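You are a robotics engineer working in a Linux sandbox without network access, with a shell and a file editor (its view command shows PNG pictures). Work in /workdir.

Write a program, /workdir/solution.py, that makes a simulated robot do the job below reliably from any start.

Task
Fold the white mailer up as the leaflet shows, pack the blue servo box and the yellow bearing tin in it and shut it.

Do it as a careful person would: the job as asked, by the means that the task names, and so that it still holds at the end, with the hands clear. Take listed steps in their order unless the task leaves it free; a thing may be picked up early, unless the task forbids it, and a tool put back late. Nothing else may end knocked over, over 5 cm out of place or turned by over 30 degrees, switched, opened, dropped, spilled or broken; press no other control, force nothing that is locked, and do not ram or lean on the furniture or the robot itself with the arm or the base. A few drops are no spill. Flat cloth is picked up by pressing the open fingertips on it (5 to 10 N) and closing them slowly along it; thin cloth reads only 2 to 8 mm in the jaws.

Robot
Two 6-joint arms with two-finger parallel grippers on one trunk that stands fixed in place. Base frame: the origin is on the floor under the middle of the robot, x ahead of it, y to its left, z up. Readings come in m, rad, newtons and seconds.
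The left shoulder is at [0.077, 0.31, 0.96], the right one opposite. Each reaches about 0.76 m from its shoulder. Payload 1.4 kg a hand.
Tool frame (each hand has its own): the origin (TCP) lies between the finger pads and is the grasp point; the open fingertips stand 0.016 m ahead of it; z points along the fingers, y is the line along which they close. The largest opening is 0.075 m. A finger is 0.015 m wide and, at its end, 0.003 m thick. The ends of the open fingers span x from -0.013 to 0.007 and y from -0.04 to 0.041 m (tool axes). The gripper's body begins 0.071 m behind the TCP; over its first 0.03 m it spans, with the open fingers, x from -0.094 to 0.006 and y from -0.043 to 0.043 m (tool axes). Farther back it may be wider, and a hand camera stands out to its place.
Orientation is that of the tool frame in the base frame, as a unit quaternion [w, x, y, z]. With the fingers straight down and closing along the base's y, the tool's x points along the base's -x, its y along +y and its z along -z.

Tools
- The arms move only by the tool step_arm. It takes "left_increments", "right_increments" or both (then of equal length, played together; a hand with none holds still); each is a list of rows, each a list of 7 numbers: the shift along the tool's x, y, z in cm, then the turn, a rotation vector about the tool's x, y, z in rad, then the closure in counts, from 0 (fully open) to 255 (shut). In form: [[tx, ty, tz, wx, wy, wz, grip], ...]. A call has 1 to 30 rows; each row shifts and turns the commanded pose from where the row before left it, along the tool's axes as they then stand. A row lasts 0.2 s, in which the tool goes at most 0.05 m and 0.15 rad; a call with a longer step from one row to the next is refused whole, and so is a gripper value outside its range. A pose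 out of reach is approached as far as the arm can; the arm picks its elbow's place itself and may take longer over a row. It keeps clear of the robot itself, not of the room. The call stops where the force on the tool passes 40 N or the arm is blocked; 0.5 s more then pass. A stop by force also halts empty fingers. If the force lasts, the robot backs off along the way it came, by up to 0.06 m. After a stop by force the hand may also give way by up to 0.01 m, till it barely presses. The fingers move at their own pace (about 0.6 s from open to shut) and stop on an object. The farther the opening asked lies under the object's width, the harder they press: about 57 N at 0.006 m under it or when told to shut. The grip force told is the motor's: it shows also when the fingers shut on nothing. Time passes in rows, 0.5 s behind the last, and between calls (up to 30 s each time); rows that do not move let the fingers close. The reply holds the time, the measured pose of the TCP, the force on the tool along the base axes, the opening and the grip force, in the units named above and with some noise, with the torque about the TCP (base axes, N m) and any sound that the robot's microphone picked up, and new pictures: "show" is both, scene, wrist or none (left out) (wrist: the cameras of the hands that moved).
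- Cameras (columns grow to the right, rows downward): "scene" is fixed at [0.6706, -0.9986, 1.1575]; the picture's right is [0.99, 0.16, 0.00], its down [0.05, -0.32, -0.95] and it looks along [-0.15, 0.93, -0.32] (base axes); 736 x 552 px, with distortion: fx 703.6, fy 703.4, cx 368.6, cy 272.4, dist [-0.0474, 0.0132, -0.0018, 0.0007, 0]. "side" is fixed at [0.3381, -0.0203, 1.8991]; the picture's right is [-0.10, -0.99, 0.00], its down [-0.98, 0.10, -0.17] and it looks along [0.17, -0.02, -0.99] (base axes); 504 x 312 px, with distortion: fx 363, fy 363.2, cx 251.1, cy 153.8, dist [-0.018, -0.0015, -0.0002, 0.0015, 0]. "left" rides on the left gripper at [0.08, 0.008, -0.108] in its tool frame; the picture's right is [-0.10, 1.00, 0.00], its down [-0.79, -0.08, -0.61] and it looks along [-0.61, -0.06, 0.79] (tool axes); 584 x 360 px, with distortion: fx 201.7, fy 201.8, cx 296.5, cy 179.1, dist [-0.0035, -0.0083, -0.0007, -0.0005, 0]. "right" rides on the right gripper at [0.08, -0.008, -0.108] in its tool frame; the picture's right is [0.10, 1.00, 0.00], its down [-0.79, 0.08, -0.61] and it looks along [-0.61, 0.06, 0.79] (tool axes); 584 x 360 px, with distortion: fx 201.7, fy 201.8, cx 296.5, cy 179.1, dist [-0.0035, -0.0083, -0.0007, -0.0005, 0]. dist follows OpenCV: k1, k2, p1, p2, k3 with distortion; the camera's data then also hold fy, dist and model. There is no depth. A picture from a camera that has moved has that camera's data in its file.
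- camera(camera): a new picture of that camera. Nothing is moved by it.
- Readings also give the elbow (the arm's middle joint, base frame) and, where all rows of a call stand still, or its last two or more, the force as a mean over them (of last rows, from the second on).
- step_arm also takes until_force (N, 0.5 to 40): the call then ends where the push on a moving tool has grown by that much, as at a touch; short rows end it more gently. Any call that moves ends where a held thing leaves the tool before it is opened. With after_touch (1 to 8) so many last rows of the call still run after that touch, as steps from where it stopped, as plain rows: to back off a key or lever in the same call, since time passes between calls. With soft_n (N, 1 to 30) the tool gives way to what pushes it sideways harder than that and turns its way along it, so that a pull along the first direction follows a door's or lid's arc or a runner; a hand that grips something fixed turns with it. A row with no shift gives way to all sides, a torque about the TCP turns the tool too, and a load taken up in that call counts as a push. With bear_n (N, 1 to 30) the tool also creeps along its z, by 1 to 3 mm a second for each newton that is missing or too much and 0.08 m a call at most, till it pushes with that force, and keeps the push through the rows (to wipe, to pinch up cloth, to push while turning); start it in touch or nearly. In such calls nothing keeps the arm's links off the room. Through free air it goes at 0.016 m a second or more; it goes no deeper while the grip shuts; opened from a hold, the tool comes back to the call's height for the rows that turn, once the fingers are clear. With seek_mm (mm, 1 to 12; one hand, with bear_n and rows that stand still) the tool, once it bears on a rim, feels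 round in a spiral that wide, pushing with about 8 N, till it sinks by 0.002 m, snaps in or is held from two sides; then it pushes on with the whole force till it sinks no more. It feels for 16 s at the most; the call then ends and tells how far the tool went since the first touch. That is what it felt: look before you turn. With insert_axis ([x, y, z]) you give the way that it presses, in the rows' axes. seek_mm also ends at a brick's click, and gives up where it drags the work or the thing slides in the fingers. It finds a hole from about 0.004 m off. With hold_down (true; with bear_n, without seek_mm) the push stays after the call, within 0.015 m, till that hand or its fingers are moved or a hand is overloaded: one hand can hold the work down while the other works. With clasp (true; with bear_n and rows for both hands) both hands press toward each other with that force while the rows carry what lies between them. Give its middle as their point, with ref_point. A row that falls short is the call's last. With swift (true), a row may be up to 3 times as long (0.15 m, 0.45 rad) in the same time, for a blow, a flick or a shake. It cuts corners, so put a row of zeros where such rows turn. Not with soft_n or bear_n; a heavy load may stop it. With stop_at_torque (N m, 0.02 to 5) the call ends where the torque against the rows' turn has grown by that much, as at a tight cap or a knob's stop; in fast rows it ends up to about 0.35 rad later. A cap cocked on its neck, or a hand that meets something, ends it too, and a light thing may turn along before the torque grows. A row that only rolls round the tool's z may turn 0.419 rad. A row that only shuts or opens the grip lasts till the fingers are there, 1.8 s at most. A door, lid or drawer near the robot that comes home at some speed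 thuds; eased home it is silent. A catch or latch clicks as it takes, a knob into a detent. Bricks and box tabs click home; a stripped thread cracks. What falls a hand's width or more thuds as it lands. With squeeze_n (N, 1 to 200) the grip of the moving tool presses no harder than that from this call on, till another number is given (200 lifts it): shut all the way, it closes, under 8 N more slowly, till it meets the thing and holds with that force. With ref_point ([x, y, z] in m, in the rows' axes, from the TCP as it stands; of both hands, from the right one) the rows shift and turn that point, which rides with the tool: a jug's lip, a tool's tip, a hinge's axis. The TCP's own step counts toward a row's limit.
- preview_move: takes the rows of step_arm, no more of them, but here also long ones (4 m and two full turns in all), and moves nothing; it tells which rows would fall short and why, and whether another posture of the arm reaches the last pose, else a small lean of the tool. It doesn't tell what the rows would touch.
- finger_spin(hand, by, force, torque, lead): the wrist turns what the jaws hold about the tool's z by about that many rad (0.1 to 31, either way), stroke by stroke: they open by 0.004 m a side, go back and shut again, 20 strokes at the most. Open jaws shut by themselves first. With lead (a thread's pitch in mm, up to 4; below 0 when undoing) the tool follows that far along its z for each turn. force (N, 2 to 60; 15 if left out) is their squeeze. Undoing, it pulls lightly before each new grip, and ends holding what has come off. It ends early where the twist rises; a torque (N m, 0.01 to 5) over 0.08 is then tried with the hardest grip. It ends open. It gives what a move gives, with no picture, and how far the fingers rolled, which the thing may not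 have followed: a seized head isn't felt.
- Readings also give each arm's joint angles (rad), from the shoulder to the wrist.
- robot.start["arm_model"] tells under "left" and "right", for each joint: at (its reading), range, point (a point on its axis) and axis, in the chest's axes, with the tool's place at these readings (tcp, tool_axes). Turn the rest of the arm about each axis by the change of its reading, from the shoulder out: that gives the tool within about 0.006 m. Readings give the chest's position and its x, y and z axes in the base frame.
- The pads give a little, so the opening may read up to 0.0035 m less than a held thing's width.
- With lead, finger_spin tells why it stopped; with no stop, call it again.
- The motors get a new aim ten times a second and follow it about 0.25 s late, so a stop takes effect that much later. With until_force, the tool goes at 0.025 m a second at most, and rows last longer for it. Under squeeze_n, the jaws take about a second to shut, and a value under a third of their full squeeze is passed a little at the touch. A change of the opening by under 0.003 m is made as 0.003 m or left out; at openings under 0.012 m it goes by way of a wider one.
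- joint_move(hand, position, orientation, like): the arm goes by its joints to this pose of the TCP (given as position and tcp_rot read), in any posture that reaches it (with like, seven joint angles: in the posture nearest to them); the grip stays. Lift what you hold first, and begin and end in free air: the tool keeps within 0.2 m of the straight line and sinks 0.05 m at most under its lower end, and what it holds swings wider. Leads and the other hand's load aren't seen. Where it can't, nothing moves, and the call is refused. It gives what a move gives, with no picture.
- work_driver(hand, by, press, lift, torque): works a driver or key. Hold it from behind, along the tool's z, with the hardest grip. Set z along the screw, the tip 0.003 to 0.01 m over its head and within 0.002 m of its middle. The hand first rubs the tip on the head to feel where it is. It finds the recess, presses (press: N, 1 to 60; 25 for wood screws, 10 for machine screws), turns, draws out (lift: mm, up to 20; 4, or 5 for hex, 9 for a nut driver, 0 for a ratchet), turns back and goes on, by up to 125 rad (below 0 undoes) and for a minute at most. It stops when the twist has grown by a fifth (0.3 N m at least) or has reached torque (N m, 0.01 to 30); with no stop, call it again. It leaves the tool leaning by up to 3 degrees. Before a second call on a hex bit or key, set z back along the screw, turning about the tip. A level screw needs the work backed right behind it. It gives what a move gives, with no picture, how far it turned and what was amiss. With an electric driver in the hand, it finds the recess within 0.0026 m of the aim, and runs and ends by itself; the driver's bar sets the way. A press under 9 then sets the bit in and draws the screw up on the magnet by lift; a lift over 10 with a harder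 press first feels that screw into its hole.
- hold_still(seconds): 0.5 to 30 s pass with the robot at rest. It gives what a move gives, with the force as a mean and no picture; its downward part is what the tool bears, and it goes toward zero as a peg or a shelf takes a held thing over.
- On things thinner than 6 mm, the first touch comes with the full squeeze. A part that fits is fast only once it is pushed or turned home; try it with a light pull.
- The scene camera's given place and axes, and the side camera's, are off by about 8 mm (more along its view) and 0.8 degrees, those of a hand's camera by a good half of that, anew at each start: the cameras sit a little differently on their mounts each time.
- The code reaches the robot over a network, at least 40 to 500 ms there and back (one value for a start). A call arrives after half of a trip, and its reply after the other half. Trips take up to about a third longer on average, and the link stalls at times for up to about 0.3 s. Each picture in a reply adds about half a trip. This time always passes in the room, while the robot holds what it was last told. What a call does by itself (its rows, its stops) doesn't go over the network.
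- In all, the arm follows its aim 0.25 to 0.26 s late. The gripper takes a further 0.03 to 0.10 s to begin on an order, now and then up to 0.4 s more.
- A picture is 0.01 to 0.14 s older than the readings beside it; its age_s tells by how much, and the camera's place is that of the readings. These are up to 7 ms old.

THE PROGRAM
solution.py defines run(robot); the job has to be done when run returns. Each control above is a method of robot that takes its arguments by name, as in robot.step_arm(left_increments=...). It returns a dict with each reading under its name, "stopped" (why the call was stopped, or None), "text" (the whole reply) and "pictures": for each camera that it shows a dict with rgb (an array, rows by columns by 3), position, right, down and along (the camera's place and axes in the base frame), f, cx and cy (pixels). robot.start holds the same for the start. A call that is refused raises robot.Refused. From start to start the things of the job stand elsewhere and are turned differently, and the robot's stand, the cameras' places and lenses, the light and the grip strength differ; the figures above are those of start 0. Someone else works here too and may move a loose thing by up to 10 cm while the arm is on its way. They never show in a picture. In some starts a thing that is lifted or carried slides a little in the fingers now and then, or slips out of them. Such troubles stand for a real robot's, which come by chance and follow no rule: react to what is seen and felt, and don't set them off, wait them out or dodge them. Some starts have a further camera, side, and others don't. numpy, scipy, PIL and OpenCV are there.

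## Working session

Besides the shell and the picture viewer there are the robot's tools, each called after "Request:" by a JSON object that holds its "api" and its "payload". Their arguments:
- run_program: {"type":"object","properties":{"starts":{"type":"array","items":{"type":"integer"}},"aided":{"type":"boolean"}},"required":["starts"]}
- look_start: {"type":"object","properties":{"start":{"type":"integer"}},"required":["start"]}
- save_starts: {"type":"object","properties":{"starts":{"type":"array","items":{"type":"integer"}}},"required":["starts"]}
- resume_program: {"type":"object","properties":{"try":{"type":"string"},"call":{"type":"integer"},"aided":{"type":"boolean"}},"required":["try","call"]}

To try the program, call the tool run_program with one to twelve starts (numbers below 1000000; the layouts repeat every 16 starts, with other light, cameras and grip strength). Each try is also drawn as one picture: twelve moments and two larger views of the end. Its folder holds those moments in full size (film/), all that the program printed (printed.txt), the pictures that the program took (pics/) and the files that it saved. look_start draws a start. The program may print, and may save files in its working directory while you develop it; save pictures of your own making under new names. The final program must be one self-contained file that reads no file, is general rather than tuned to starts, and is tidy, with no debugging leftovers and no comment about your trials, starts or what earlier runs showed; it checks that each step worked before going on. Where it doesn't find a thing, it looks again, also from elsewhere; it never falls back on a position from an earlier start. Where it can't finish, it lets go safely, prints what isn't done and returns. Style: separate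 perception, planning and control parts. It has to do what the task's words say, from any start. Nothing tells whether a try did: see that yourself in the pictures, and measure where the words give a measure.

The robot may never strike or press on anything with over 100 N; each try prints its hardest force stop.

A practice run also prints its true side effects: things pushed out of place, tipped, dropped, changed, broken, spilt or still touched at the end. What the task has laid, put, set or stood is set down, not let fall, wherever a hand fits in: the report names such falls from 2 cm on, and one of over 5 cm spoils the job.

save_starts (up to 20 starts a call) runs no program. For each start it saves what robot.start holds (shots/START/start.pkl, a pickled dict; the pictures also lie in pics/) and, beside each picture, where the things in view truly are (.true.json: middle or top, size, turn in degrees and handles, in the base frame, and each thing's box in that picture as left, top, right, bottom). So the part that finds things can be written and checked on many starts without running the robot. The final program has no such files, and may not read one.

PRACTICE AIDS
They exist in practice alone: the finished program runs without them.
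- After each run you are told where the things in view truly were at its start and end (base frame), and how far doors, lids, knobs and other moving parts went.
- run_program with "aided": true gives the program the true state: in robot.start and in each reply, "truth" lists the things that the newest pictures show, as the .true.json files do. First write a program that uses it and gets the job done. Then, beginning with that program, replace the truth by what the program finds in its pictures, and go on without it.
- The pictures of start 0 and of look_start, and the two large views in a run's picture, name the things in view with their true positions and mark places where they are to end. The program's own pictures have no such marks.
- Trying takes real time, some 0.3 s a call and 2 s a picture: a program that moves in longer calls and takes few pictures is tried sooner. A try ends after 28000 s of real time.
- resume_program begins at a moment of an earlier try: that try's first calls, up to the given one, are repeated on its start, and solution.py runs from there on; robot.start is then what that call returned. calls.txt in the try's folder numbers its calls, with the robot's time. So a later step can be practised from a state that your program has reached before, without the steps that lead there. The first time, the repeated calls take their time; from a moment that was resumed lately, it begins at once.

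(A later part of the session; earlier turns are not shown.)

```bash
cd /workdir; cat src/70_survey.py src/80_job.py
```

```text
def park_pose(hand):
    return pose((0.25, -0.40 * SIDE[hand], 0.96), DOWN)


def survey_poses(arm, blank, count, start):
    """Varied poses from which a hand's camera sees the blank, each reachable from the last."""
    chance = np.random.default_rng(0)
    middle = apply(blank, mm(0, 30, 0))
    poses, last = [], start
    for _ in range(20000):
        p = middle + [chance.uniform(-0.13, 0.08), chance.uniform(-0.13, 0.13), chance.uniform(0.06, 0.16)]
        bearing = np.arctan2(*(p - arm_root(arm.hand))[1::-1])
        lean, swing = chance.uniform(-45, 20), chance.uniform(-45, 45)
        roll = chance.uniform(20, 95) * (-1)**len(poses)
        tool = pose(p, rot_z(bearing) @ rot_y(rad(lean)) @ rot_x(rad(swing)) @ rot_z(rad(roll)) @ DOWN)
        eye, sight = apply(tool, mm(80, 0, -108)), tool[:3, :3] @ [-0.45, 0, 0.89]
        spot = eye + sight * (TABLE_Z - eye[2]) / min(sight[2], -0.1)
        low = apply(tool, [mm(-95, -70, -55), mm(-95, 70, -55), mm(100, 0, -110)])[:, 2].min()
        if sight[2] > -0.7 or np.linalg.norm(spot - middle) > 0.08 or low < TABLE_Z + 0.06 or p[0] > 0.52:
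            continue
        if ease(arm, [blend(last, tool, t) for t in np.linspace(1, 0.1, 10)]) > 1:
            poses.append(tool)
            last = tool
            if len(poses) == count:
                break
    return poses


def sight_blank(hands):
    """The flat blank's rough place, and the room's cameras' pictures and sightings of it."""
    views = {name: hands.look(name) for name in hands.cameras if name not in HANDS}
    blank, match = search_blank(views.values())
    if match < 0.2:
        blank, match = search_blank([*views.values(), *map(hands.look, HANDS)])
    if match < 0.2:
        raise Unfinished("finding the flat mailer")
    sightings = {name: Sighting(view, search_blank([view], blank)[0]) for name, view in views.items()}
    return blank, views, {name: seen for name, seen in sightings.items() if seen.count}


def has_moved(views, before, after):
    """Whether the blank lies elsewhere in the pictures of the room's cameras."""
    shifts = [np.linalg.norm(views[name].project(RIM, before[name].camera) - views[name].project(RIM, after[name].camera), axis=1).mean()
              for name in before if name in after]
    return max(shifts, default=0) > 1.2


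def look_round(hands, hand, blank):
    """Pictures of the blank from many poses of one hand, with the joints' readings and headings."""
    shots, lags = [], []
    hover = pose((0.33, -0.2 * SIDE[hand], 0.9), DOWN)
    hands.move({hand: hover})
    for tool in survey_poses(hands.arms[hand], blank, 8, hover):
        hands.move({hand: Way(tool, rest=1)})
        shots.append((hands.look(hand), hands.joints(hand), hands.heading[hand].copy()))
        lags.append((backward(hand, hands.command[hand]) - hands.joints(hand)) * hands.heading[hand])
    hands.friction[hand] = (np.median(lags, 0) + JOINT_FRICTION) / 2
    hands.move({hand: [hover, park_pose(hand)]})
    return shots


def survey(hands):
    """Find the flat blank and learn from it where hands and cameras truly are.

    Returns the blank's place and all the pictures taken, with their true poses.
    """
    hands.move({hand: Way(park_pose(hand), OPENING) for hand in HANDS})
    blank, views, sightings = sight_blank(hands)
    places, records, fingertips, shots = [blank], [], {}, {}
    for hand in HANDS:
        for _ in range(3):
            shots[hand], before = look_round(hands, hand, places[-1]), sightings
            blank, views, sightings = sight_blank(hands)
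            if not has_moved(views, before, sightings):
                break
            places.append(blank)
        for view, q, heading in shots[hand]:
            seen = Sighting(view, search_blank([view], places[-1])[0])
            if seen.count:
                records.append((hand, q, heading, seen, len(places) - 1))
        pixels = find_fingertips([view for view, *_ in shots[hand]], hands.arms[hand].seat)
        if pixels is not None:
            fingertips[hand] = (shots[hand][0][0], pixels)
    places, misfits = calibrate(hands.arms, records, fingertips, places)
    note("misfits", np.round(misfits, 1), len(places), list(fingertips), {k: v.count for k, v in sightings.items()})
    hands.recalibrated()
    for name, seen in sightings.items():
        hands.fixed[name] = views[name].pose = places[-1] @ seen.camera
    for hand, arm in hands.arms.items():
        for view, q, heading in shots[hand]:
            view.pose = arm.tool(q, heading) @ arm.camera_in_tool()
    pictures = [view for hand in HANDS for view, *_ in shots[hand]] + [views[name] for name in sightings]
    return places[-1], pictures + [hands.look(hand) for hand in HANDS]


class Job:
    """The steps of the job, each checked by sight, touch or sound and tried again if it failed."""

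    def __init__(self, robot):
        self.hands = Hands(robot)
        self.ways_off, self.locked = {}, set()
        self.mailer = self.table = None

    def at(self, hand):
        return Layout(self.mailer, hand)

    def ready(self, hand):
        """The hand's resting place beside the mailer; beside where it belongs, if it lies far off."""
        place = on_table(*np.clip(self.mailer.place[:2, 3], (0.37, -0.06), (0.44, 0.06)),
                         np.clip(wrap(yaw_of(self.mailer.place) + np.pi / 2), -0.15, 0.15) - np.pi / 2)
        return ready_way(Layout(Mailer(place), hand))

    def move(self, hand, way, squeeze=None, carrying=False):
        self.hands.move({hand: way}, squeeze, carrying)

    def hold(self, hand, kind, ways, squeeze=None):
        """Put a hand on the mailer, unless it holds it in this way already."""
        held, off = self.ways_off.get(hand, (None, []))
        if held != kind:
            self.ways_off[hand] = (kind, ways[-1])
            self.move(hand, off + ways[0], squeeze)

    def press(self, hand, kind):
        self.hold(hand, kind, hold_way(self.at(hand), *HOLDS[kind]))

    def release(self, *hands):
        self.hands.move({hand: self.ways_off.pop(hand)[1] + [self.ready(hand)]
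                         for hand in hands if hand in self.ways_off})

    def back_off(self):
        """Loosen the jaws and draw both hands back from whatever they touch."""
        for hand in sorted(HANDS, key=lambda hand: hand in self.ways_off):
            here = Way(self.hands.tool(hand), min(self.hands.width(hand) + 0.02, OPENING), rest=2)
            ways = [[here, withdrawn(here, far, step=0.015), raised(withdrawn(here, far), 30)] for far in (70, 40, 15)]
            if hand in self.ways_off:
                ways.insert(0, self.ways_off.pop(hand)[1])
            for way in ways:
                try:
                    self.move(hand, way)
                    break
                except Hindered:
                    continue

    def look(self):
        """Bring the mailer's place and angles up to date, seen from the free hands and the room."""
        free = [hand for hand in HANDS if hand not in self.ways_off]
        self.hands.move({hand: self.ready(hand) for hand in free})
        views = [self.hands.look(camera) for camera in free + list(self.hands.fixed)]
        self.mailer = self.sense(views)

    def achieve(self, goal, done, act, tries=3):
        for _ in range(tries):
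            if done():
                return
            try:
                act()
            except Hindered as reason:
                print(f"While {goal}: {reason}.")
                self.back_off()
            self.look()
        if not done():
            raise Unfinished(goal)

    def bend(self, crease, least, act):
        self.achieve(f"folding the {crease}", lambda: self.mailer.angles[crease] >= least, act)

    # ---- making room

    def shift(self, thing):
        """Take a thing out of the hands' way, to where it can be picked up for packing."""
        place = self.find(thing)
        hand = "left" if place[1, 3] > 0 else "right"
        goal = parking(self.hands.arms[hand], thing, place, self.mailer, self.table)
        if goal is None:
            return
        grip, lean = self.pick(hand, thing, place, (PACKING_LEAN, 15, 0, 45))
        carry, off = shift_ways(thing, grip, goal @ grasp_for(thing, lean))
        self.move(hand, carry, carrying=True)
        self.move(hand, off + [Way(park_pose(hand), OPENING)])

    def pick(self, hand, thing, place, leans):
        plan = plan_pick(self.hands.arms[hand], thing, place, leans)
        if plan is None:
            raise Hindered(f"the {thing.name} is out of reach")
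        above, down = pick_way(plan[0])
        self.move(hand, above)
        place = self.find(thing, hand)
        plan = plan_pick(self.hands.arms[hand], thing, place, leans)
        above, down = pick_way(plan[0])
        self.move(hand, above[1:] + down, squeeze=20)
        if not self.hands.grips(hand, thing.size[1] - 0.001, 0.005):
            raise Hindered(f"the {thing.name} is not in the jaws")
        return plan

    def place_mailer(self, goal, slack):
        """Slide the mailer to where the hands can work on it."""
        def near():
            off = inverse(goal) @ self.mailer.place
            return (np.abs([*(1000 * off[:2, 3]), deg(yaw_of(off))]) < slack).all()

        def slide():
            self.release(*HANDS)
            end = goal
            if self.mailer.angles["back wall"] < 45:
                ways, end = plan_slide(self.hands.arms, self.mailer, goal, self.table)
                self.hands.move({hand: way[:-3] for hand, way in ways.items()}, squeeze=30)
                self.hands.settle(*HANDS)
                self.hands.move({hand: way[-3:] for hand, way in ways.items()})
            else:
                self.hold("left", "lid", lid_hold_way(self.at("left")), 200)
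                on, off = lid_hold_way(Layout(Mailer(goal), "left"))
                self.move("left", [Way(on[-1].tool, 0, step=0.01, rest=2)])
                self.ways_off["left"] = ("lid", off)
                self.release("left")
            self.mailer = Mailer(end, self.mailer.angles)

        self.achieve("sliding the mailer into reach", near, slide, tries=7)

    # ---- folding

    def score(self, hand):
        """Bend an inner wall of the flat blank up a little, so that a finger gets under it."""
        def act():
            self.place_mailer(work_place(self.table, 0.39, 0.085, 0.28), (30, 22, 8))
            self.move(hand, plan_score(self.hands.arms[hand], self.at(hand)), 9)

        self.achieve(f"bending up the {hand} inner wall", lambda: self.at(hand).angle("inner wall") >= 17, act, tries=6)

    def tip(self, wall):
        """Bend a wall's crease a little, so that a finger gets under the wall."""
        def act():
            grip, up, off = plan_tipping(self.hands.arms["left"], self.at("left"), wall)
            self.press("right", wall)
            self.move("left", grip + up, 30)
            self.release("right")
            self.move("left", off)

        self.bend(wall, 15, act)

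    def raise_walls(self):
        def lift_lid():
            self.press("right", "beside the lid's swing")
            self.move("left", lid_lift_way(self.at("left")))

        def back_wall():
            self.press("right", "on the side flap")
            self.move("left", back_wall_way(self.at("left")))
            self.release("right")

        def front_wall():
            self.press("right", "behind the front wall's swing")
            self.move("left", front_wall_way(self.at("left")))

        self.bend("back wall", 45, lift_lid)
        self.bend("back wall", 76, back_wall)
        self.place_mailer(work_place(self.table, 0.40), (18, 13, 5))
        self.bend("front wall", 72, front_wall)

    def fold_ears(self, hand, least=76):
        def act():
            self.steady(OTHER[hand])
            at = self.at(hand)
            self.move(hand, [way for ear in open_ears() for way in ear_way(at, ear)])

        def open_ears():
            return [ear for ear in ("front ear", "back ear") if self.at(hand).angle(ear) < least]

        self.achieve(f"folding the {hand} ears", lambda: not open_ears(), act)

    def steady(self, hand):
        """Hold the mailer down with one hand while the other works."""
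        self.release(OTHER[hand])
        if hand in self.locked:
            self.hold(hand, "side wall", side_hold_way(self.at(hand)), 200)
        elif self.ways_off.get(hand, (None,))[0] != "behind the front wall's swing":
            self.press(hand, "on the floor")

    def fold_side(self, hand):
        other = OTHER[hand]

        def lift():
            self.steady(other)
            self.move(hand, side_lift_way(self.at(hand)), 12)

        def crease():
            self.steady(other)
            grip, bending, off = ridge_crease_way(self.at(hand))
            self.move(hand, grip, 30)
            self.move(hand, bending + off, 50)

        def roll():
            self.steady(other)
            at, self.hands.clicks = self.at(hand), 0
            self.move(hand, side_raise_way(at), 10)
            if other not in self.locked:
                ways = ear_hold_way(self.at(other))
                self.hold(other, "ears", ways, 10)
                self.move(other, ways[1])
            self.move(hand, side_roll_way(at))
            for way, squeeze in side_lock_strokes(at) * 3:
                self.move(hand, way, squeeze)
                if self.hands.clicks >= 2:
                    self.locked.add(hand)
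                    break
            self.move(hand, side_leave_way(at))
            self.release(other)

        if self.mailer.angles[f"{hand} wall top"] < 42:
            self.bend(f"{hand} outer wall", 22, lift)
        self.bend(f"{hand} wall top", 42, crease)
        self.achieve(f"locking the {hand} side wall", lambda: hand in self.locked, roll)

    def pack(self, thing):
        place = self.find(thing)
        hand = "left" if place[1, 3] > self.mailer.place[1, 3] else "right"
        grip, _ = self.pick(hand, thing, place, (PACKING_LEAN,))
        carry, off = pack_ways(self.mailer, hand, thing, grip)
        self.move(hand, carry, carrying=True)
        self.move(hand, off)

    def shut(self):
        def crease_tuck():
            self.hold("left", "lid", lid_hold_way(self.at("left")), 200)
            self.move("right", tuck_crease_way(self.at("right")), 200)

        def wings():
            self.hold("left", "lid", lid_hold_way(self.at("left")), 200)
            self.hold("right", "wing", wing_way(self.at("right")), 12)
            self.hold("left", "wing", wing_way(self.at("left")), 12)
            self.release("right")

        def close():
            self.hold("left", "wing", wing_way(self.at("left")), 12)
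            self.move("right", tuck_way(self.at("right")), 10)
            self.release("left")
            self.move("right", shut_way(self.at("right")))

        self.bend("tuck flap", 25, crease_tuck)
        self.achieve("folding the lid's wings", lambda: min(self.at(h).angle("lid wing") for h in HANDS) >= 92, wings)
        self.achieve("shutting the lid", lambda: self.mailer.angles["lid"] >= 85, close, tries=1)

    def steps(self):
        def start():
            place, views = survey(self.hands)
            self.mailer, self.table = Mailer(place), self.map_table(views)

        def prepare():
            for thing in THINGS:
                self.shift(thing)
            self.look()
            self.place_mailer(work_place(self.table, 0.39, 0.085, 0.28), (20, 10, 4))

        def score():
            self.score("right")
            self.score("left")

        def tip():
            self.tip("front wall")
            self.place_mailer(work_place(self.table, 0.39, behind=0.28), (20, 20, 6))
            self.tip("back wall")

        def pack():
            for thing in THINGS:
                self.pack(thing)
                self.look()

        def second_side():
            self.fold_ears("left", 80)
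            self.fold_side("left")

        return [("survey", start), ("prepare", prepare), ("score", score), ("tip", tip), ("walls", self.raise_walls),
                ("ears", lambda: [self.fold_ears(hand) for hand in HANDS]),
                ("right", lambda: self.fold_side("right")), ("left", second_side), ("pack", pack), ("shut", self.shut)]
```

```bash
cd /workdir; cat src/40_perception.py; cat dev/harness.py dev/mk dev/lg dev/x.py dev/shots.py dev/core.py
```

```text
# ======================================================================================
# Perception
# ======================================================================================

class View:
    """A picture with its lens and the camera's pose (x right, y down, z along)."""

    def __init__(self, picture):
        self.rgb = np.ascontiguousarray(picture["rgb"])
        u, _, v = np.linalg.svd(np.array([picture[k] for k in ("right", "down", "along")], float).T)
        self.pose = pose(picture["position"], u @ v)
        self.focal = np.array([picture["f"], picture.get("fy", picture["f"])], float)
        self.centre = np.array([picture["cx"], picture["cy"]], float)
        self.distortion = np.array(picture.get("dist", np.zeros(5)), float)
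        self.size = np.array(self.rgb.shape[1::-1])
        colour = self.rgb.astype(np.float32)
        self.grey = gaussian_filter(colour.mean(2), 0.7)
        self.blue = gaussian_filter(np.log(colour[..., 2] + 15), 0.7)
        self.paleness = gaussian_filter(np.log((colour[..., 2] + 8) / (colour[..., 0] + 8)), 1.0)
        dark = (self.grey < 0.42 * np.percentile(self.grey, 85)).astype(np.uint8)
        self.dark = cv2.morphologyEx(dark, cv2.MORPH_OPEN, np.ones((5, 5), np.uint8))

    def project(self, points, camera=None):
        """Pixels of points; those behind the camera land far outside the picture."""
        camera = self.pose if camera is None else camera
        local = (points - camera[:3, 3]) @ camera[:3, :3]
        depth = np.maximum(local[..., 2], 1e-4)
        x, y = local[..., 0] / depth, local[..., 1] / depth
        k1, k2, p1, p2, k3 = self.distortion
        r2 = np.minimum(x * x + y * y, 1.2 * ((self.size / 2 / self.focal)**2).sum())
        scale = 1 + r2 * (k1 + r2 * (k2 + r2 * k3))
        xc, yc = np.clip(x, -2, 2), np.clip(y, -2, 2)
        bent = np.stack([x * scale + 2 * p1 * xc * yc + p2 * (r2 + 2 * xc * xc),
                         y * scale + p1 * (r2 + 2 * yc * yc) + 2 * p2 * xc * yc], -1)
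        return bent * self.focal + self.centre

    def inside(self, pixels, border=3):
        return ((pixels > border) & (pixels < self.size - 1 - border)).all(-1)

    def rays(self, pixels):
        lens = np.array([[self.focal[0], 0, self.centre[0]], [0, self.focal[1], self.centre[1]],
                         [0, 0, 1]])
        flat = cv2.undistortPoints(np.asarray(pixels, float).reshape(-1, 1, 2), lens,
                                   self.distortion).reshape(-1, 2)
        return np.column_stack([flat, np.ones(len(flat))]) @ self.pose[:3, :3].T

    def on_plane(self, pixels, z):
        rays, eye = self.rays(pixels), self.pose[:3, 3]
        return eye + rays * ((z - eye[2]) / np.minimum(rays[:, 2], -1e-3))[:, None]


def sample(image, pixels, order=1):
    return map_coordinates(image, [pixels[..., 1], pixels[..., 0]], order=order, mode="nearest")


def search_blank(views, near=None):
    """The flat blank's rough place on the table by its shape, and how well it matches."""
    cell, half = 0.004, 75
    centre, reach = ((0.42, 0.0), (80, 110)) if near is None else (near[:2, 3], (36, 36))
    xs, ys = (c + cell * np.arange(-r - half, r + half + 1) for c, r in zip(centre, reach))
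    table = np.stack([*np.meshgrid(xs, ys), np.full((len(ys), len(xs)), TABLE_Z + BOARD)], -1)
    evidence = np.zeros(table.shape[:2], np.float32)
    for view in views:
        pixels = view.project(table)
        seen = view.inside(pixels) & (sample(view.dark, pixels, 0) == 0)
        pale = sample(view.paleness, pixels)
        if seen.sum() > 500:
            wood = np.percentile(pale[seen], 25)
            white = max(np.percentile(pale[seen], 97), wood + 0.2)
            evidence += seen * np.clip((pale - (wood + white) / 2) * 3 / (white - wood), -1, 1)
    evidence = np.clip(evidence, -1, 1).astype(np.float32)
    x, y = np.meshgrid(*[cell * np.arange(-half, half + 1)] * 2)
    mask = blank_mask(x, y).astype(np.float32)
    template = (2 * mask - 1) * np.abs(mask - gaussian_filter(mask, 4))
    template /= np.abs(template).sum()
    yaws = np.arange(-180, 180, 3.0) if near is None else deg(yaw_of(near)) + np.arange(-45, 46, 1.5)
    best = (-1.0, None)
    for yaw in yaws:
        turn = cv2.getRotationMatrix2D((half, half), -yaw, 1)
        scores = cv2.matchTemplate(evidence, cv2.warpAffine(template, turn, template.shape),
                                   cv2.TM_CCORR)
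        _, score, _, (i, j) = cv2.minMaxLoc(scores)
        if score > best[0]:
            best = (score, on_table(xs[i + half], ys[j + half], rad(yaw)))
    return best[1], best[0]


RIM, RIM_NORMALS = blank_rim()


def strongest_step(steps, offsets):
    """For each row of a filter's answers the place of its peak, between samples, and its height."""
    k = np.clip(steps.argmax(1), 1, len(offsets) - 2)
    a, b, c = (steps[np.arange(len(k)), k + d] for d in (-1, 0, 1))
    fraction = np.clip(0.5 * (a - c) / np.minimum(a - 2 * b + c, -1e-9), -1, 1)
    return offsets[k] + fraction * (offsets[1] - offsets[0]), b


class Sighting:
    """A camera's pose in the flat blank's frame, fitted to the rim in one picture."""

    def __init__(self, view, blank):
        start, shift = inverse(blank) @ view.pose, np.zeros(6)
        hidden = cv2.dilate(view.dark, np.ones((7, 7), np.uint8))
        along = np.cross([0, 0, 1], RIM_NORMALS)

        def camera(v):
            return pose(start[:3, 3] + v[:3], rot_exp(v[3:]) @ start[:3, :3])

        self.count = 0
        for radius in (14, 10, 7, 5, 3, 3):
            pixels = view.project(RIM, camera(shift))
            tangent = view.project(RIM + 0.001 * along, camera(shift)) - pixels
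            normal = np.column_stack([-tangent[:, 1], tangent[:, 0]])
            normal /= np.linalg.norm(normal, axis=1)[:, None] + 1e-9
            offsets = np.arange(-radius - 0.5, radius + 0.6, 0.5)
            profile = sample(view.paleness if radius > 5 else view.blue,
                             pixels[:, None] + offsets[None, :, None] * normal[:, None])
            offset, height = strongest_step(profile[:, :-2] - profile[:, 2:], offsets[1:-1])
            found = pixels + offset[:, None] * normal
            use = (height > 0.035) & view.inside(found) & (sample(hidden, found, 0) == 0)
            if use.sum() < 40:
                return

            def misfit(v):
                off = ((view.project(RIM[use], camera(v)) - found[use]) * normal[use]).sum(1)
                return np.concatenate([off, 20 * v[:3], 4 * v[3:]])

            fit = least_squares(misfit, shift, loss="cauchy", f_scale=max(0.5, radius / 5),
                                x_scale=0.01, max_nfev=12)
            shift = fit.x
        close = np.abs(fit.fun[:-6]) < 0.8
        if close.mean() > 0.7:
            self.count = close.sum()
        self.camera = camera(shift)
        self.covariance = 0.35 * np.linalg.inv(fit.jac.T @ fit.jac)

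    def misfit(self, camera, slack=0.0):
        """How far another pose of the camera lies from the sighting, in standard deviations."""
        off = np.concatenate([camera[:3, 3] - self.camera[:3, 3],
                              rot_log(camera[:3, :3] @ self.camera[:3, :3].T)])
        spread = self.covariance + np.diag([0.0004 + slack] * 3 + [0.0015 + 3 * slack] * 3)**2
        return np.linalg.solve(np.linalg.cholesky(spread), off)


FINGERTIP_CORNERS = np.array([mm(6.0, -38.8, 14.0), mm(6.0, 38.8, 14.0)])


def find_fingertips(views, seat):
    """The pixels of the open fingertips, which stay dark in all pictures of a hand's camera."""
    brightest = np.max([v.rgb.mean(2) / np.percentile(v.grey, 85) for v in views], 0)
    found = []
    for u, v in views[0].project(FINGERTIP_CORNERS, seat).astype(int) - 20:
        window = cv2.resize(brightest[v:v + 48, u:u + 41].astype(np.float32), None, fx=5, fy=5,
                            interpolation=cv2.INTER_CUBIC)
        level = (np.percentile(window[-50:], 8) + np.median(window[:60])) / 2
        count, labels, stats, _ = cv2.connectedComponentsWithStats((window < level).astype(np.uint8))
        rows, columns = np.nonzero(labels == 1 + stats[1:, 4].argmax()) if count > 1 else ([0], [0])
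        top = np.min(rows)
        if top < 3:
            return None
        found.append([u + (columns[rows < top + 8].mean() + 0.5) / 5 - 0.5, v + top / 5 - 0.5])
    return np.array(found)


def calibrate(arms, records, fingertips, places):
    """Fit the arms' errors and the blank's places to the sightings of the flat blank.

    A record is (hand, joints, heading, sighting, index into places). Returns the places
    and each record's misfit.
    """
    loads = [weight_load(hand, q) for hand, q, *_ in records]

    def unpack(x):
        for k, hand in enumerate(HANDS):
            arms[hand].errors = x[36 * k:36 * k + 36].reshape(6, 6) * ArmModel.SPREAD
        return [on_table(*v) for v in 0.01 * x[72:].reshape(-1, 3)]

    def sighting_misfits(x):
        blanks = unpack(x)
        seats = {hand: arms[hand].camera_in_tool() for hand in HANDS}
        return [seen.misfit(inverse(blanks[k]) @ arms[hand].tool(q, heading, load) @ seats[hand])
                for (hand, q, heading, seen, k), load in zip(records, loads)]

    def misfit(x):
        parts = sighting_misfits(x)
        for hand, (view, pixels) in fingertips.items():
            seat = arms[hand].camera_in_tool()
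            parts.append((view.project(FINGERTIP_CORNERS, seat) - pixels).ravel() / 0.25)
        off = np.concatenate(parts)
        return np.concatenate([off / (1 + (off / 4)**2)**0.25, x[:72]])

    start = np.concatenate([(arms[hand].errors / ArmModel.SPREAD).ravel() for hand in HANDS]
                           + [100 * np.array([*T[:2, 3], yaw_of(T)]) for T in places])
    x = least_squares(misfit, start, max_nfev=10, ftol=1e-4).x
    return unpack(x), [np.linalg.norm(m) for m in sighting_misfits(x)]


# development only
import pickle,glob,os,time,traceback,inspect
np.set_printoptions(precision=4,suppress=True,linewidth=170)
_LOG=open('log.txt','w');SHOTS=[];CFG=dict(truth=True,stop=None,verbose=False)
def note(*a): print(*a,file=_LOG,flush=True)
SHORT=lambda n:''.join(w[0] for w in n.replace('white mailer ','').split()).upper()
class Spy:
    def __init__(s,robot): s.r=robot;s.start=robot.start;s.n=0;s.Refused=robot.Refused;s.last=robot.start;s.truth={};s.tag='';s._tr(robot.start)
    def _tr(s,r):
        t=r.get('truth')
        if isinstance(t,dict): t=t['things']
        s.fresh={x['name']:x for x in t or []};s.truth.update(s.fresh)
    def __getattr__(s,name):
        f=getattr(s.r,name)
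        def g(**k):
            r=f(**k);s.n+=1;s._tr(r)
            if 'time_s' in r: s.last=r
            extra=[l for l in r['text'].split('\n') if l and not any(l.startswith(k) for k in('left_','right_','chest','time_s','left joints allow','right joints allow','taken','stops so far'))]
            if extra or r['stopped']: note('  #%d'%s.n,*[e.split('(the readings')[0] if 'reach' not in e else e for e in extra or [r['stopped']]])
            return r
        return g
def pic(v): return dict(rgb=v.rgb,position=v.pose[:3,3],right=v.pose[:3,0],down=v.pose[:3,1],along=v.pose[:3,2],f=v.focal[0],fy=v.focal[1],cx=v.centre[0],cy=v.centre[1],dist=v.distortion)
def keep(job,kind,views,**more):
    h=job.hands;sp=h.robot
    SHOTS.append(dict(kind=kind,tag=f'{sp.tag} #{sp.n}',pics=[(getattr(v,'name',''),pic(v)) for v in views],truth=dict(sp.truth),tools={k:h.tool(k) for k in HANDS},widths={k:h.width(k) for k in HANDS},W=getattr(h,'W',None),
        prior=job.mailer and (job.mailer.place,dict(job.mailer.angles)),held={k:v[0] for k,v in job.ways_off.items()},**more))
_look=Hands.look
def _look2(self,camera):
    v=_look(self,camera);v.name=camera;return v
Hands.look=_look2
def true_frame(sp,n='white mailer'):
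    m=sp.truth[n];return on_table(*m['centre'][:2],rad(m['yaw']))
def true_angles(sp): return {k:sp.truth['white mailer '+k]['now'] for k in CREASES if 'white mailer '+k in sp.truth}
def angles(sp,since={}):
    m=sp.truth.get('white mailer')
    if not m: return ''
    return ' '.join(f'{SHORT(n)}={v:.0f}' for n,v in true_angles(sp).items() if abs(v-since.get(n,0))>2.5)+f' @{m["centre"][0]*1000:.0f},{m["centre"][1]*1000:.0f},{m["yaw"]:.0f}'+(f' tilt {m["tilt"]}' if m.get('tilt') else '')
def where(hands,h,B,tip=TIP): return np.round(apply(inverse(B)@hands.tool(h),tip)*1000).astype(int)
_move=Hands.move;_SEEN={}
def _move2(self,ways,*a,**k):
    fr=[f.function for f in inspect.stack(0)[1:7] if f.function not in('move','<lambda>','achieve','bend','<dictcomp>')];sp=self.robot
    if fr[0] not in('look','release','hold','press'): sp.tag=fr[0] if fr[0]!='act' else fr[1]
    try: _move(self,ways,*a,**k)
    finally:
        if ways and CFG['verbose'] and hasattr(self,'W') and fr[0]!='look':
            note(f' {sp.n}',fr[0],*[f"{h[0]}{where(self,h,self.W@true_frame(sp))} w{self.width(h)*1000:.0f}/{self.reply[h+'_gripper_force']:.0f}" for h in ways],angles(sp,_SEEN));_SEEN.update(true_angles(sp))
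Hands.move=_move2
class StubTable:
    def __init__(s,edge,far): s.edge,s.far=edge,far
    def room(s,p): p=np.asarray(p);return np.minimum(np.minimum(p[...,0]-s.edge,s.far-p[...,0]),np.minimum(.5-p[...,1],p[...,1]+.55))
LAY=[(.485,-.023,.35,.78),(.379,-.068,.24,.72),(.41,.05,.24,.72),(.394,-.128,.25,.72),(.366,-.091,.25,.72),(.458,-.053,.245,.72),(.469,-.124,.255,.72),(.298,.017,.13,.61),(.4,-.18,.21,.68),(.394,-.123,.22,.70),(.431,-.095,.28,.74),(.434,-.181,.245,.72),(.427,.054,.26,.72),(.317,-.038,.19,.66),(.395,-.116,.25,.72),(.341,-.129,.19,.66)]
class DevJob(Job):
    def map_table(self,views):
        sp=self.hands.robot
        if sp.truth:
            self.hands.W=self.mailer0@inverse(true_frame(sp));note('world shift',np.round((self.mailer0-true_frame(sp))[:2,3]*1000,1),round(deg(yaw_of(self.hands.W)),1))
        keep(self,'survey',views,place=self.mailer0)
        if hasattr(Job,'map_table'): return Job.map_table(self,views)
        t=sp.start['truth'];t=t['things'] if isinstance(t,dict) else t;c=[x for x in t if x['name']=='white mailer'][0]['centre']
        l=min(LAY,key=lambda l:np.hypot(l[0]-c[0],l[1]-c[1]));d=(self.mailer0-true_frame(sp))[0,3];return StubTable(l[2]+d,l[3]+d)
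    def sense(self,views):
        sp=self.hands.robot;keep(self,'look',views);old=self.mailer.angles
        note(f'LOOK {sp.n} {sp.tag}:',angles(sp,old))
        return Mailer(self.hands.W@true_frame(sp),{**old,**true_angles(sp)})
    def find(self,thing,hand=None):
        keep(self,'thing',[self.hands.look(c) for c in([hand] if hand else self.hands.cameras)],thing=thing.name);sp=self.hands.robot
        note('find',thing.name,sp.truth[thing.name]['centre'],sp.truth[thing.name]['yaw'])
        return self.hands.W@true_frame(sp,thing.name)
_survey=survey
def survey(hands):
    r=_survey(hands);DevJob.mailer0=r[0];return r
class _P(pickle.Pickler):
    def persistent_id(s,o):
        if isinstance(o,Spy): return 'spy'
        if isinstance(o,type) and globals().get(o.__name__) is o and o.__module__==Job.__module__: return o.__name__
def dump(job):
    def enc(o):
        if isinstance(o,Spy): return None
        if type(o).__module__==Job.__module__: return ('obj',type(o).__name__,enc({k:v for k,v in o.__dict__.items() if k!='reply'}))
        if isinstance(o,dict): return {k:enc(v) for k,v in o.items()}
        if isinstance(o,(list,tuple)): return type(o)(enc(v) for v in o)
        return o
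    return enc(job)
def load(o):
    if isinstance(o,tuple) and len(o)==3 and isinstance(o[0],str) and o[0]=='obj':
        c=globals()[o[1]];x=c.__new__(c);x.__dict__.update(load(o[2]));return x
    if isinstance(o,dict): return {k:load(v) for k,v in o.items()}
    if isinstance(o,(list,tuple)): return type(o)(load(v) for v in o)
    return o
def checkpoint(job,name):
    sp=job.hands.robot;r=job.hands.reply=sp.hold_still(seconds=0.5)
    pickle.dump(dict(job=dump(job),n=sp.n,truth=sp.truth,name=name,key=(r['time_s'],r['left_position'],r['right_position'])),open(f'ck_{name}.pkl','wb'));note(f'== {name} call {sp.n} t={r["time_s"]:.0f}')
def restore(sp):
    r=sp.start
    if r['time_s']==0: return DevJob(sp),None
    best=None
    for f in glob.glob('/workdir/runs/*/ck_*.pkl'):
        c=pickle.load(open(f,'rb'))
        if 'job' not in c: continue
        k=c['key'];e=abs(k[0]-r['time_s'])*0.001+np.abs(np.r_[k[1],k[2]]-np.r_[r['left_position'],r['right_position']]).sum()-1e-14*os.path.getmtime(f)
        if best is None or e<best[0]: best=(e,c,f)
    e,c,f=best;note('resumed',f,round(e,4));job=load(c['job']);job.hands.robot=sp;job.hands.reply=r;sp.n=c['n'];sp.truth={**c['truth'],**sp.truth};_SEEN.update(true_angles(sp))
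    return job,c['name']
def main(sp):
    job,name=restore(sp);steps=job.steps();names=[n for n,_ in steps]
    for n,f in steps[names.index(name)+1 if name else 0:]:
        f();checkpoint(job,n)
        if n==CFG['stop']: break
def run(robot):
    sp=Spy(robot);t=time.time()
    try: main(sp)
    except Exception: note(traceback.format_exc()[-500:])
    finally:
        note('END',angles(sp),'calls',sp.n,'real',round(time.time()-t),'from',time.strftime('%H:%M:%S',time.gmtime(t)));pickle.dump(SHOTS,open('shots.pkl','wb'))
#!/bin/bash
# dev/mk [experiment.py] : build a development solution.py
cd /workdir; cat src/[0-9]*.py dev/harness.py $1 > solution.py; python3 -m py_compile solution.py
#!/bin/bash
# dev/lg [count] [width] [grep -v pattern]
for d in $(ls -d /workdir/runs/* | sort -V | tail -${1:-1}); do echo "#### $(basename $d)"; sed 's/  */ /g;s/\[ /[/g' $d/log.txt | grep -v -E "${3:-zzzz}" | cut -c1-${2:-200}; done
CFG.update(verbose=True,stop='walls')
"""python3 dev/shots.py run cols width 'expr over S giving (shot,pic) pairs' [crop]"""
import sys,pickle,glob
from mont import *
r=last() if sys.argv[1]=='-' else glob.glob(f'/workdir/runs/{sys.argv[1]}*')[0]
S=pickle.load(open(r+'/shots.pkl','rb'));sel=eval(sys.argv[4]);crop=eval(sys.argv[5]) if len(sys.argv)>5 else np.s_[:,:]
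mont([S[i]['pics'][j][1]['rgb'][crop] for i,j in sel],int(sys.argv[2]),int(sys.argv[3]),labels=[f'{i} {S[i]["tag"]}' for i,j in sel])
import glob
for _f in sorted(glob.glob('/workdir/src/[0-9]*.py')): exec(compile(open(_f).read(),_f,'exec'))
np.set_printoptions(precision=4,suppress=True,linewidth=170)
```

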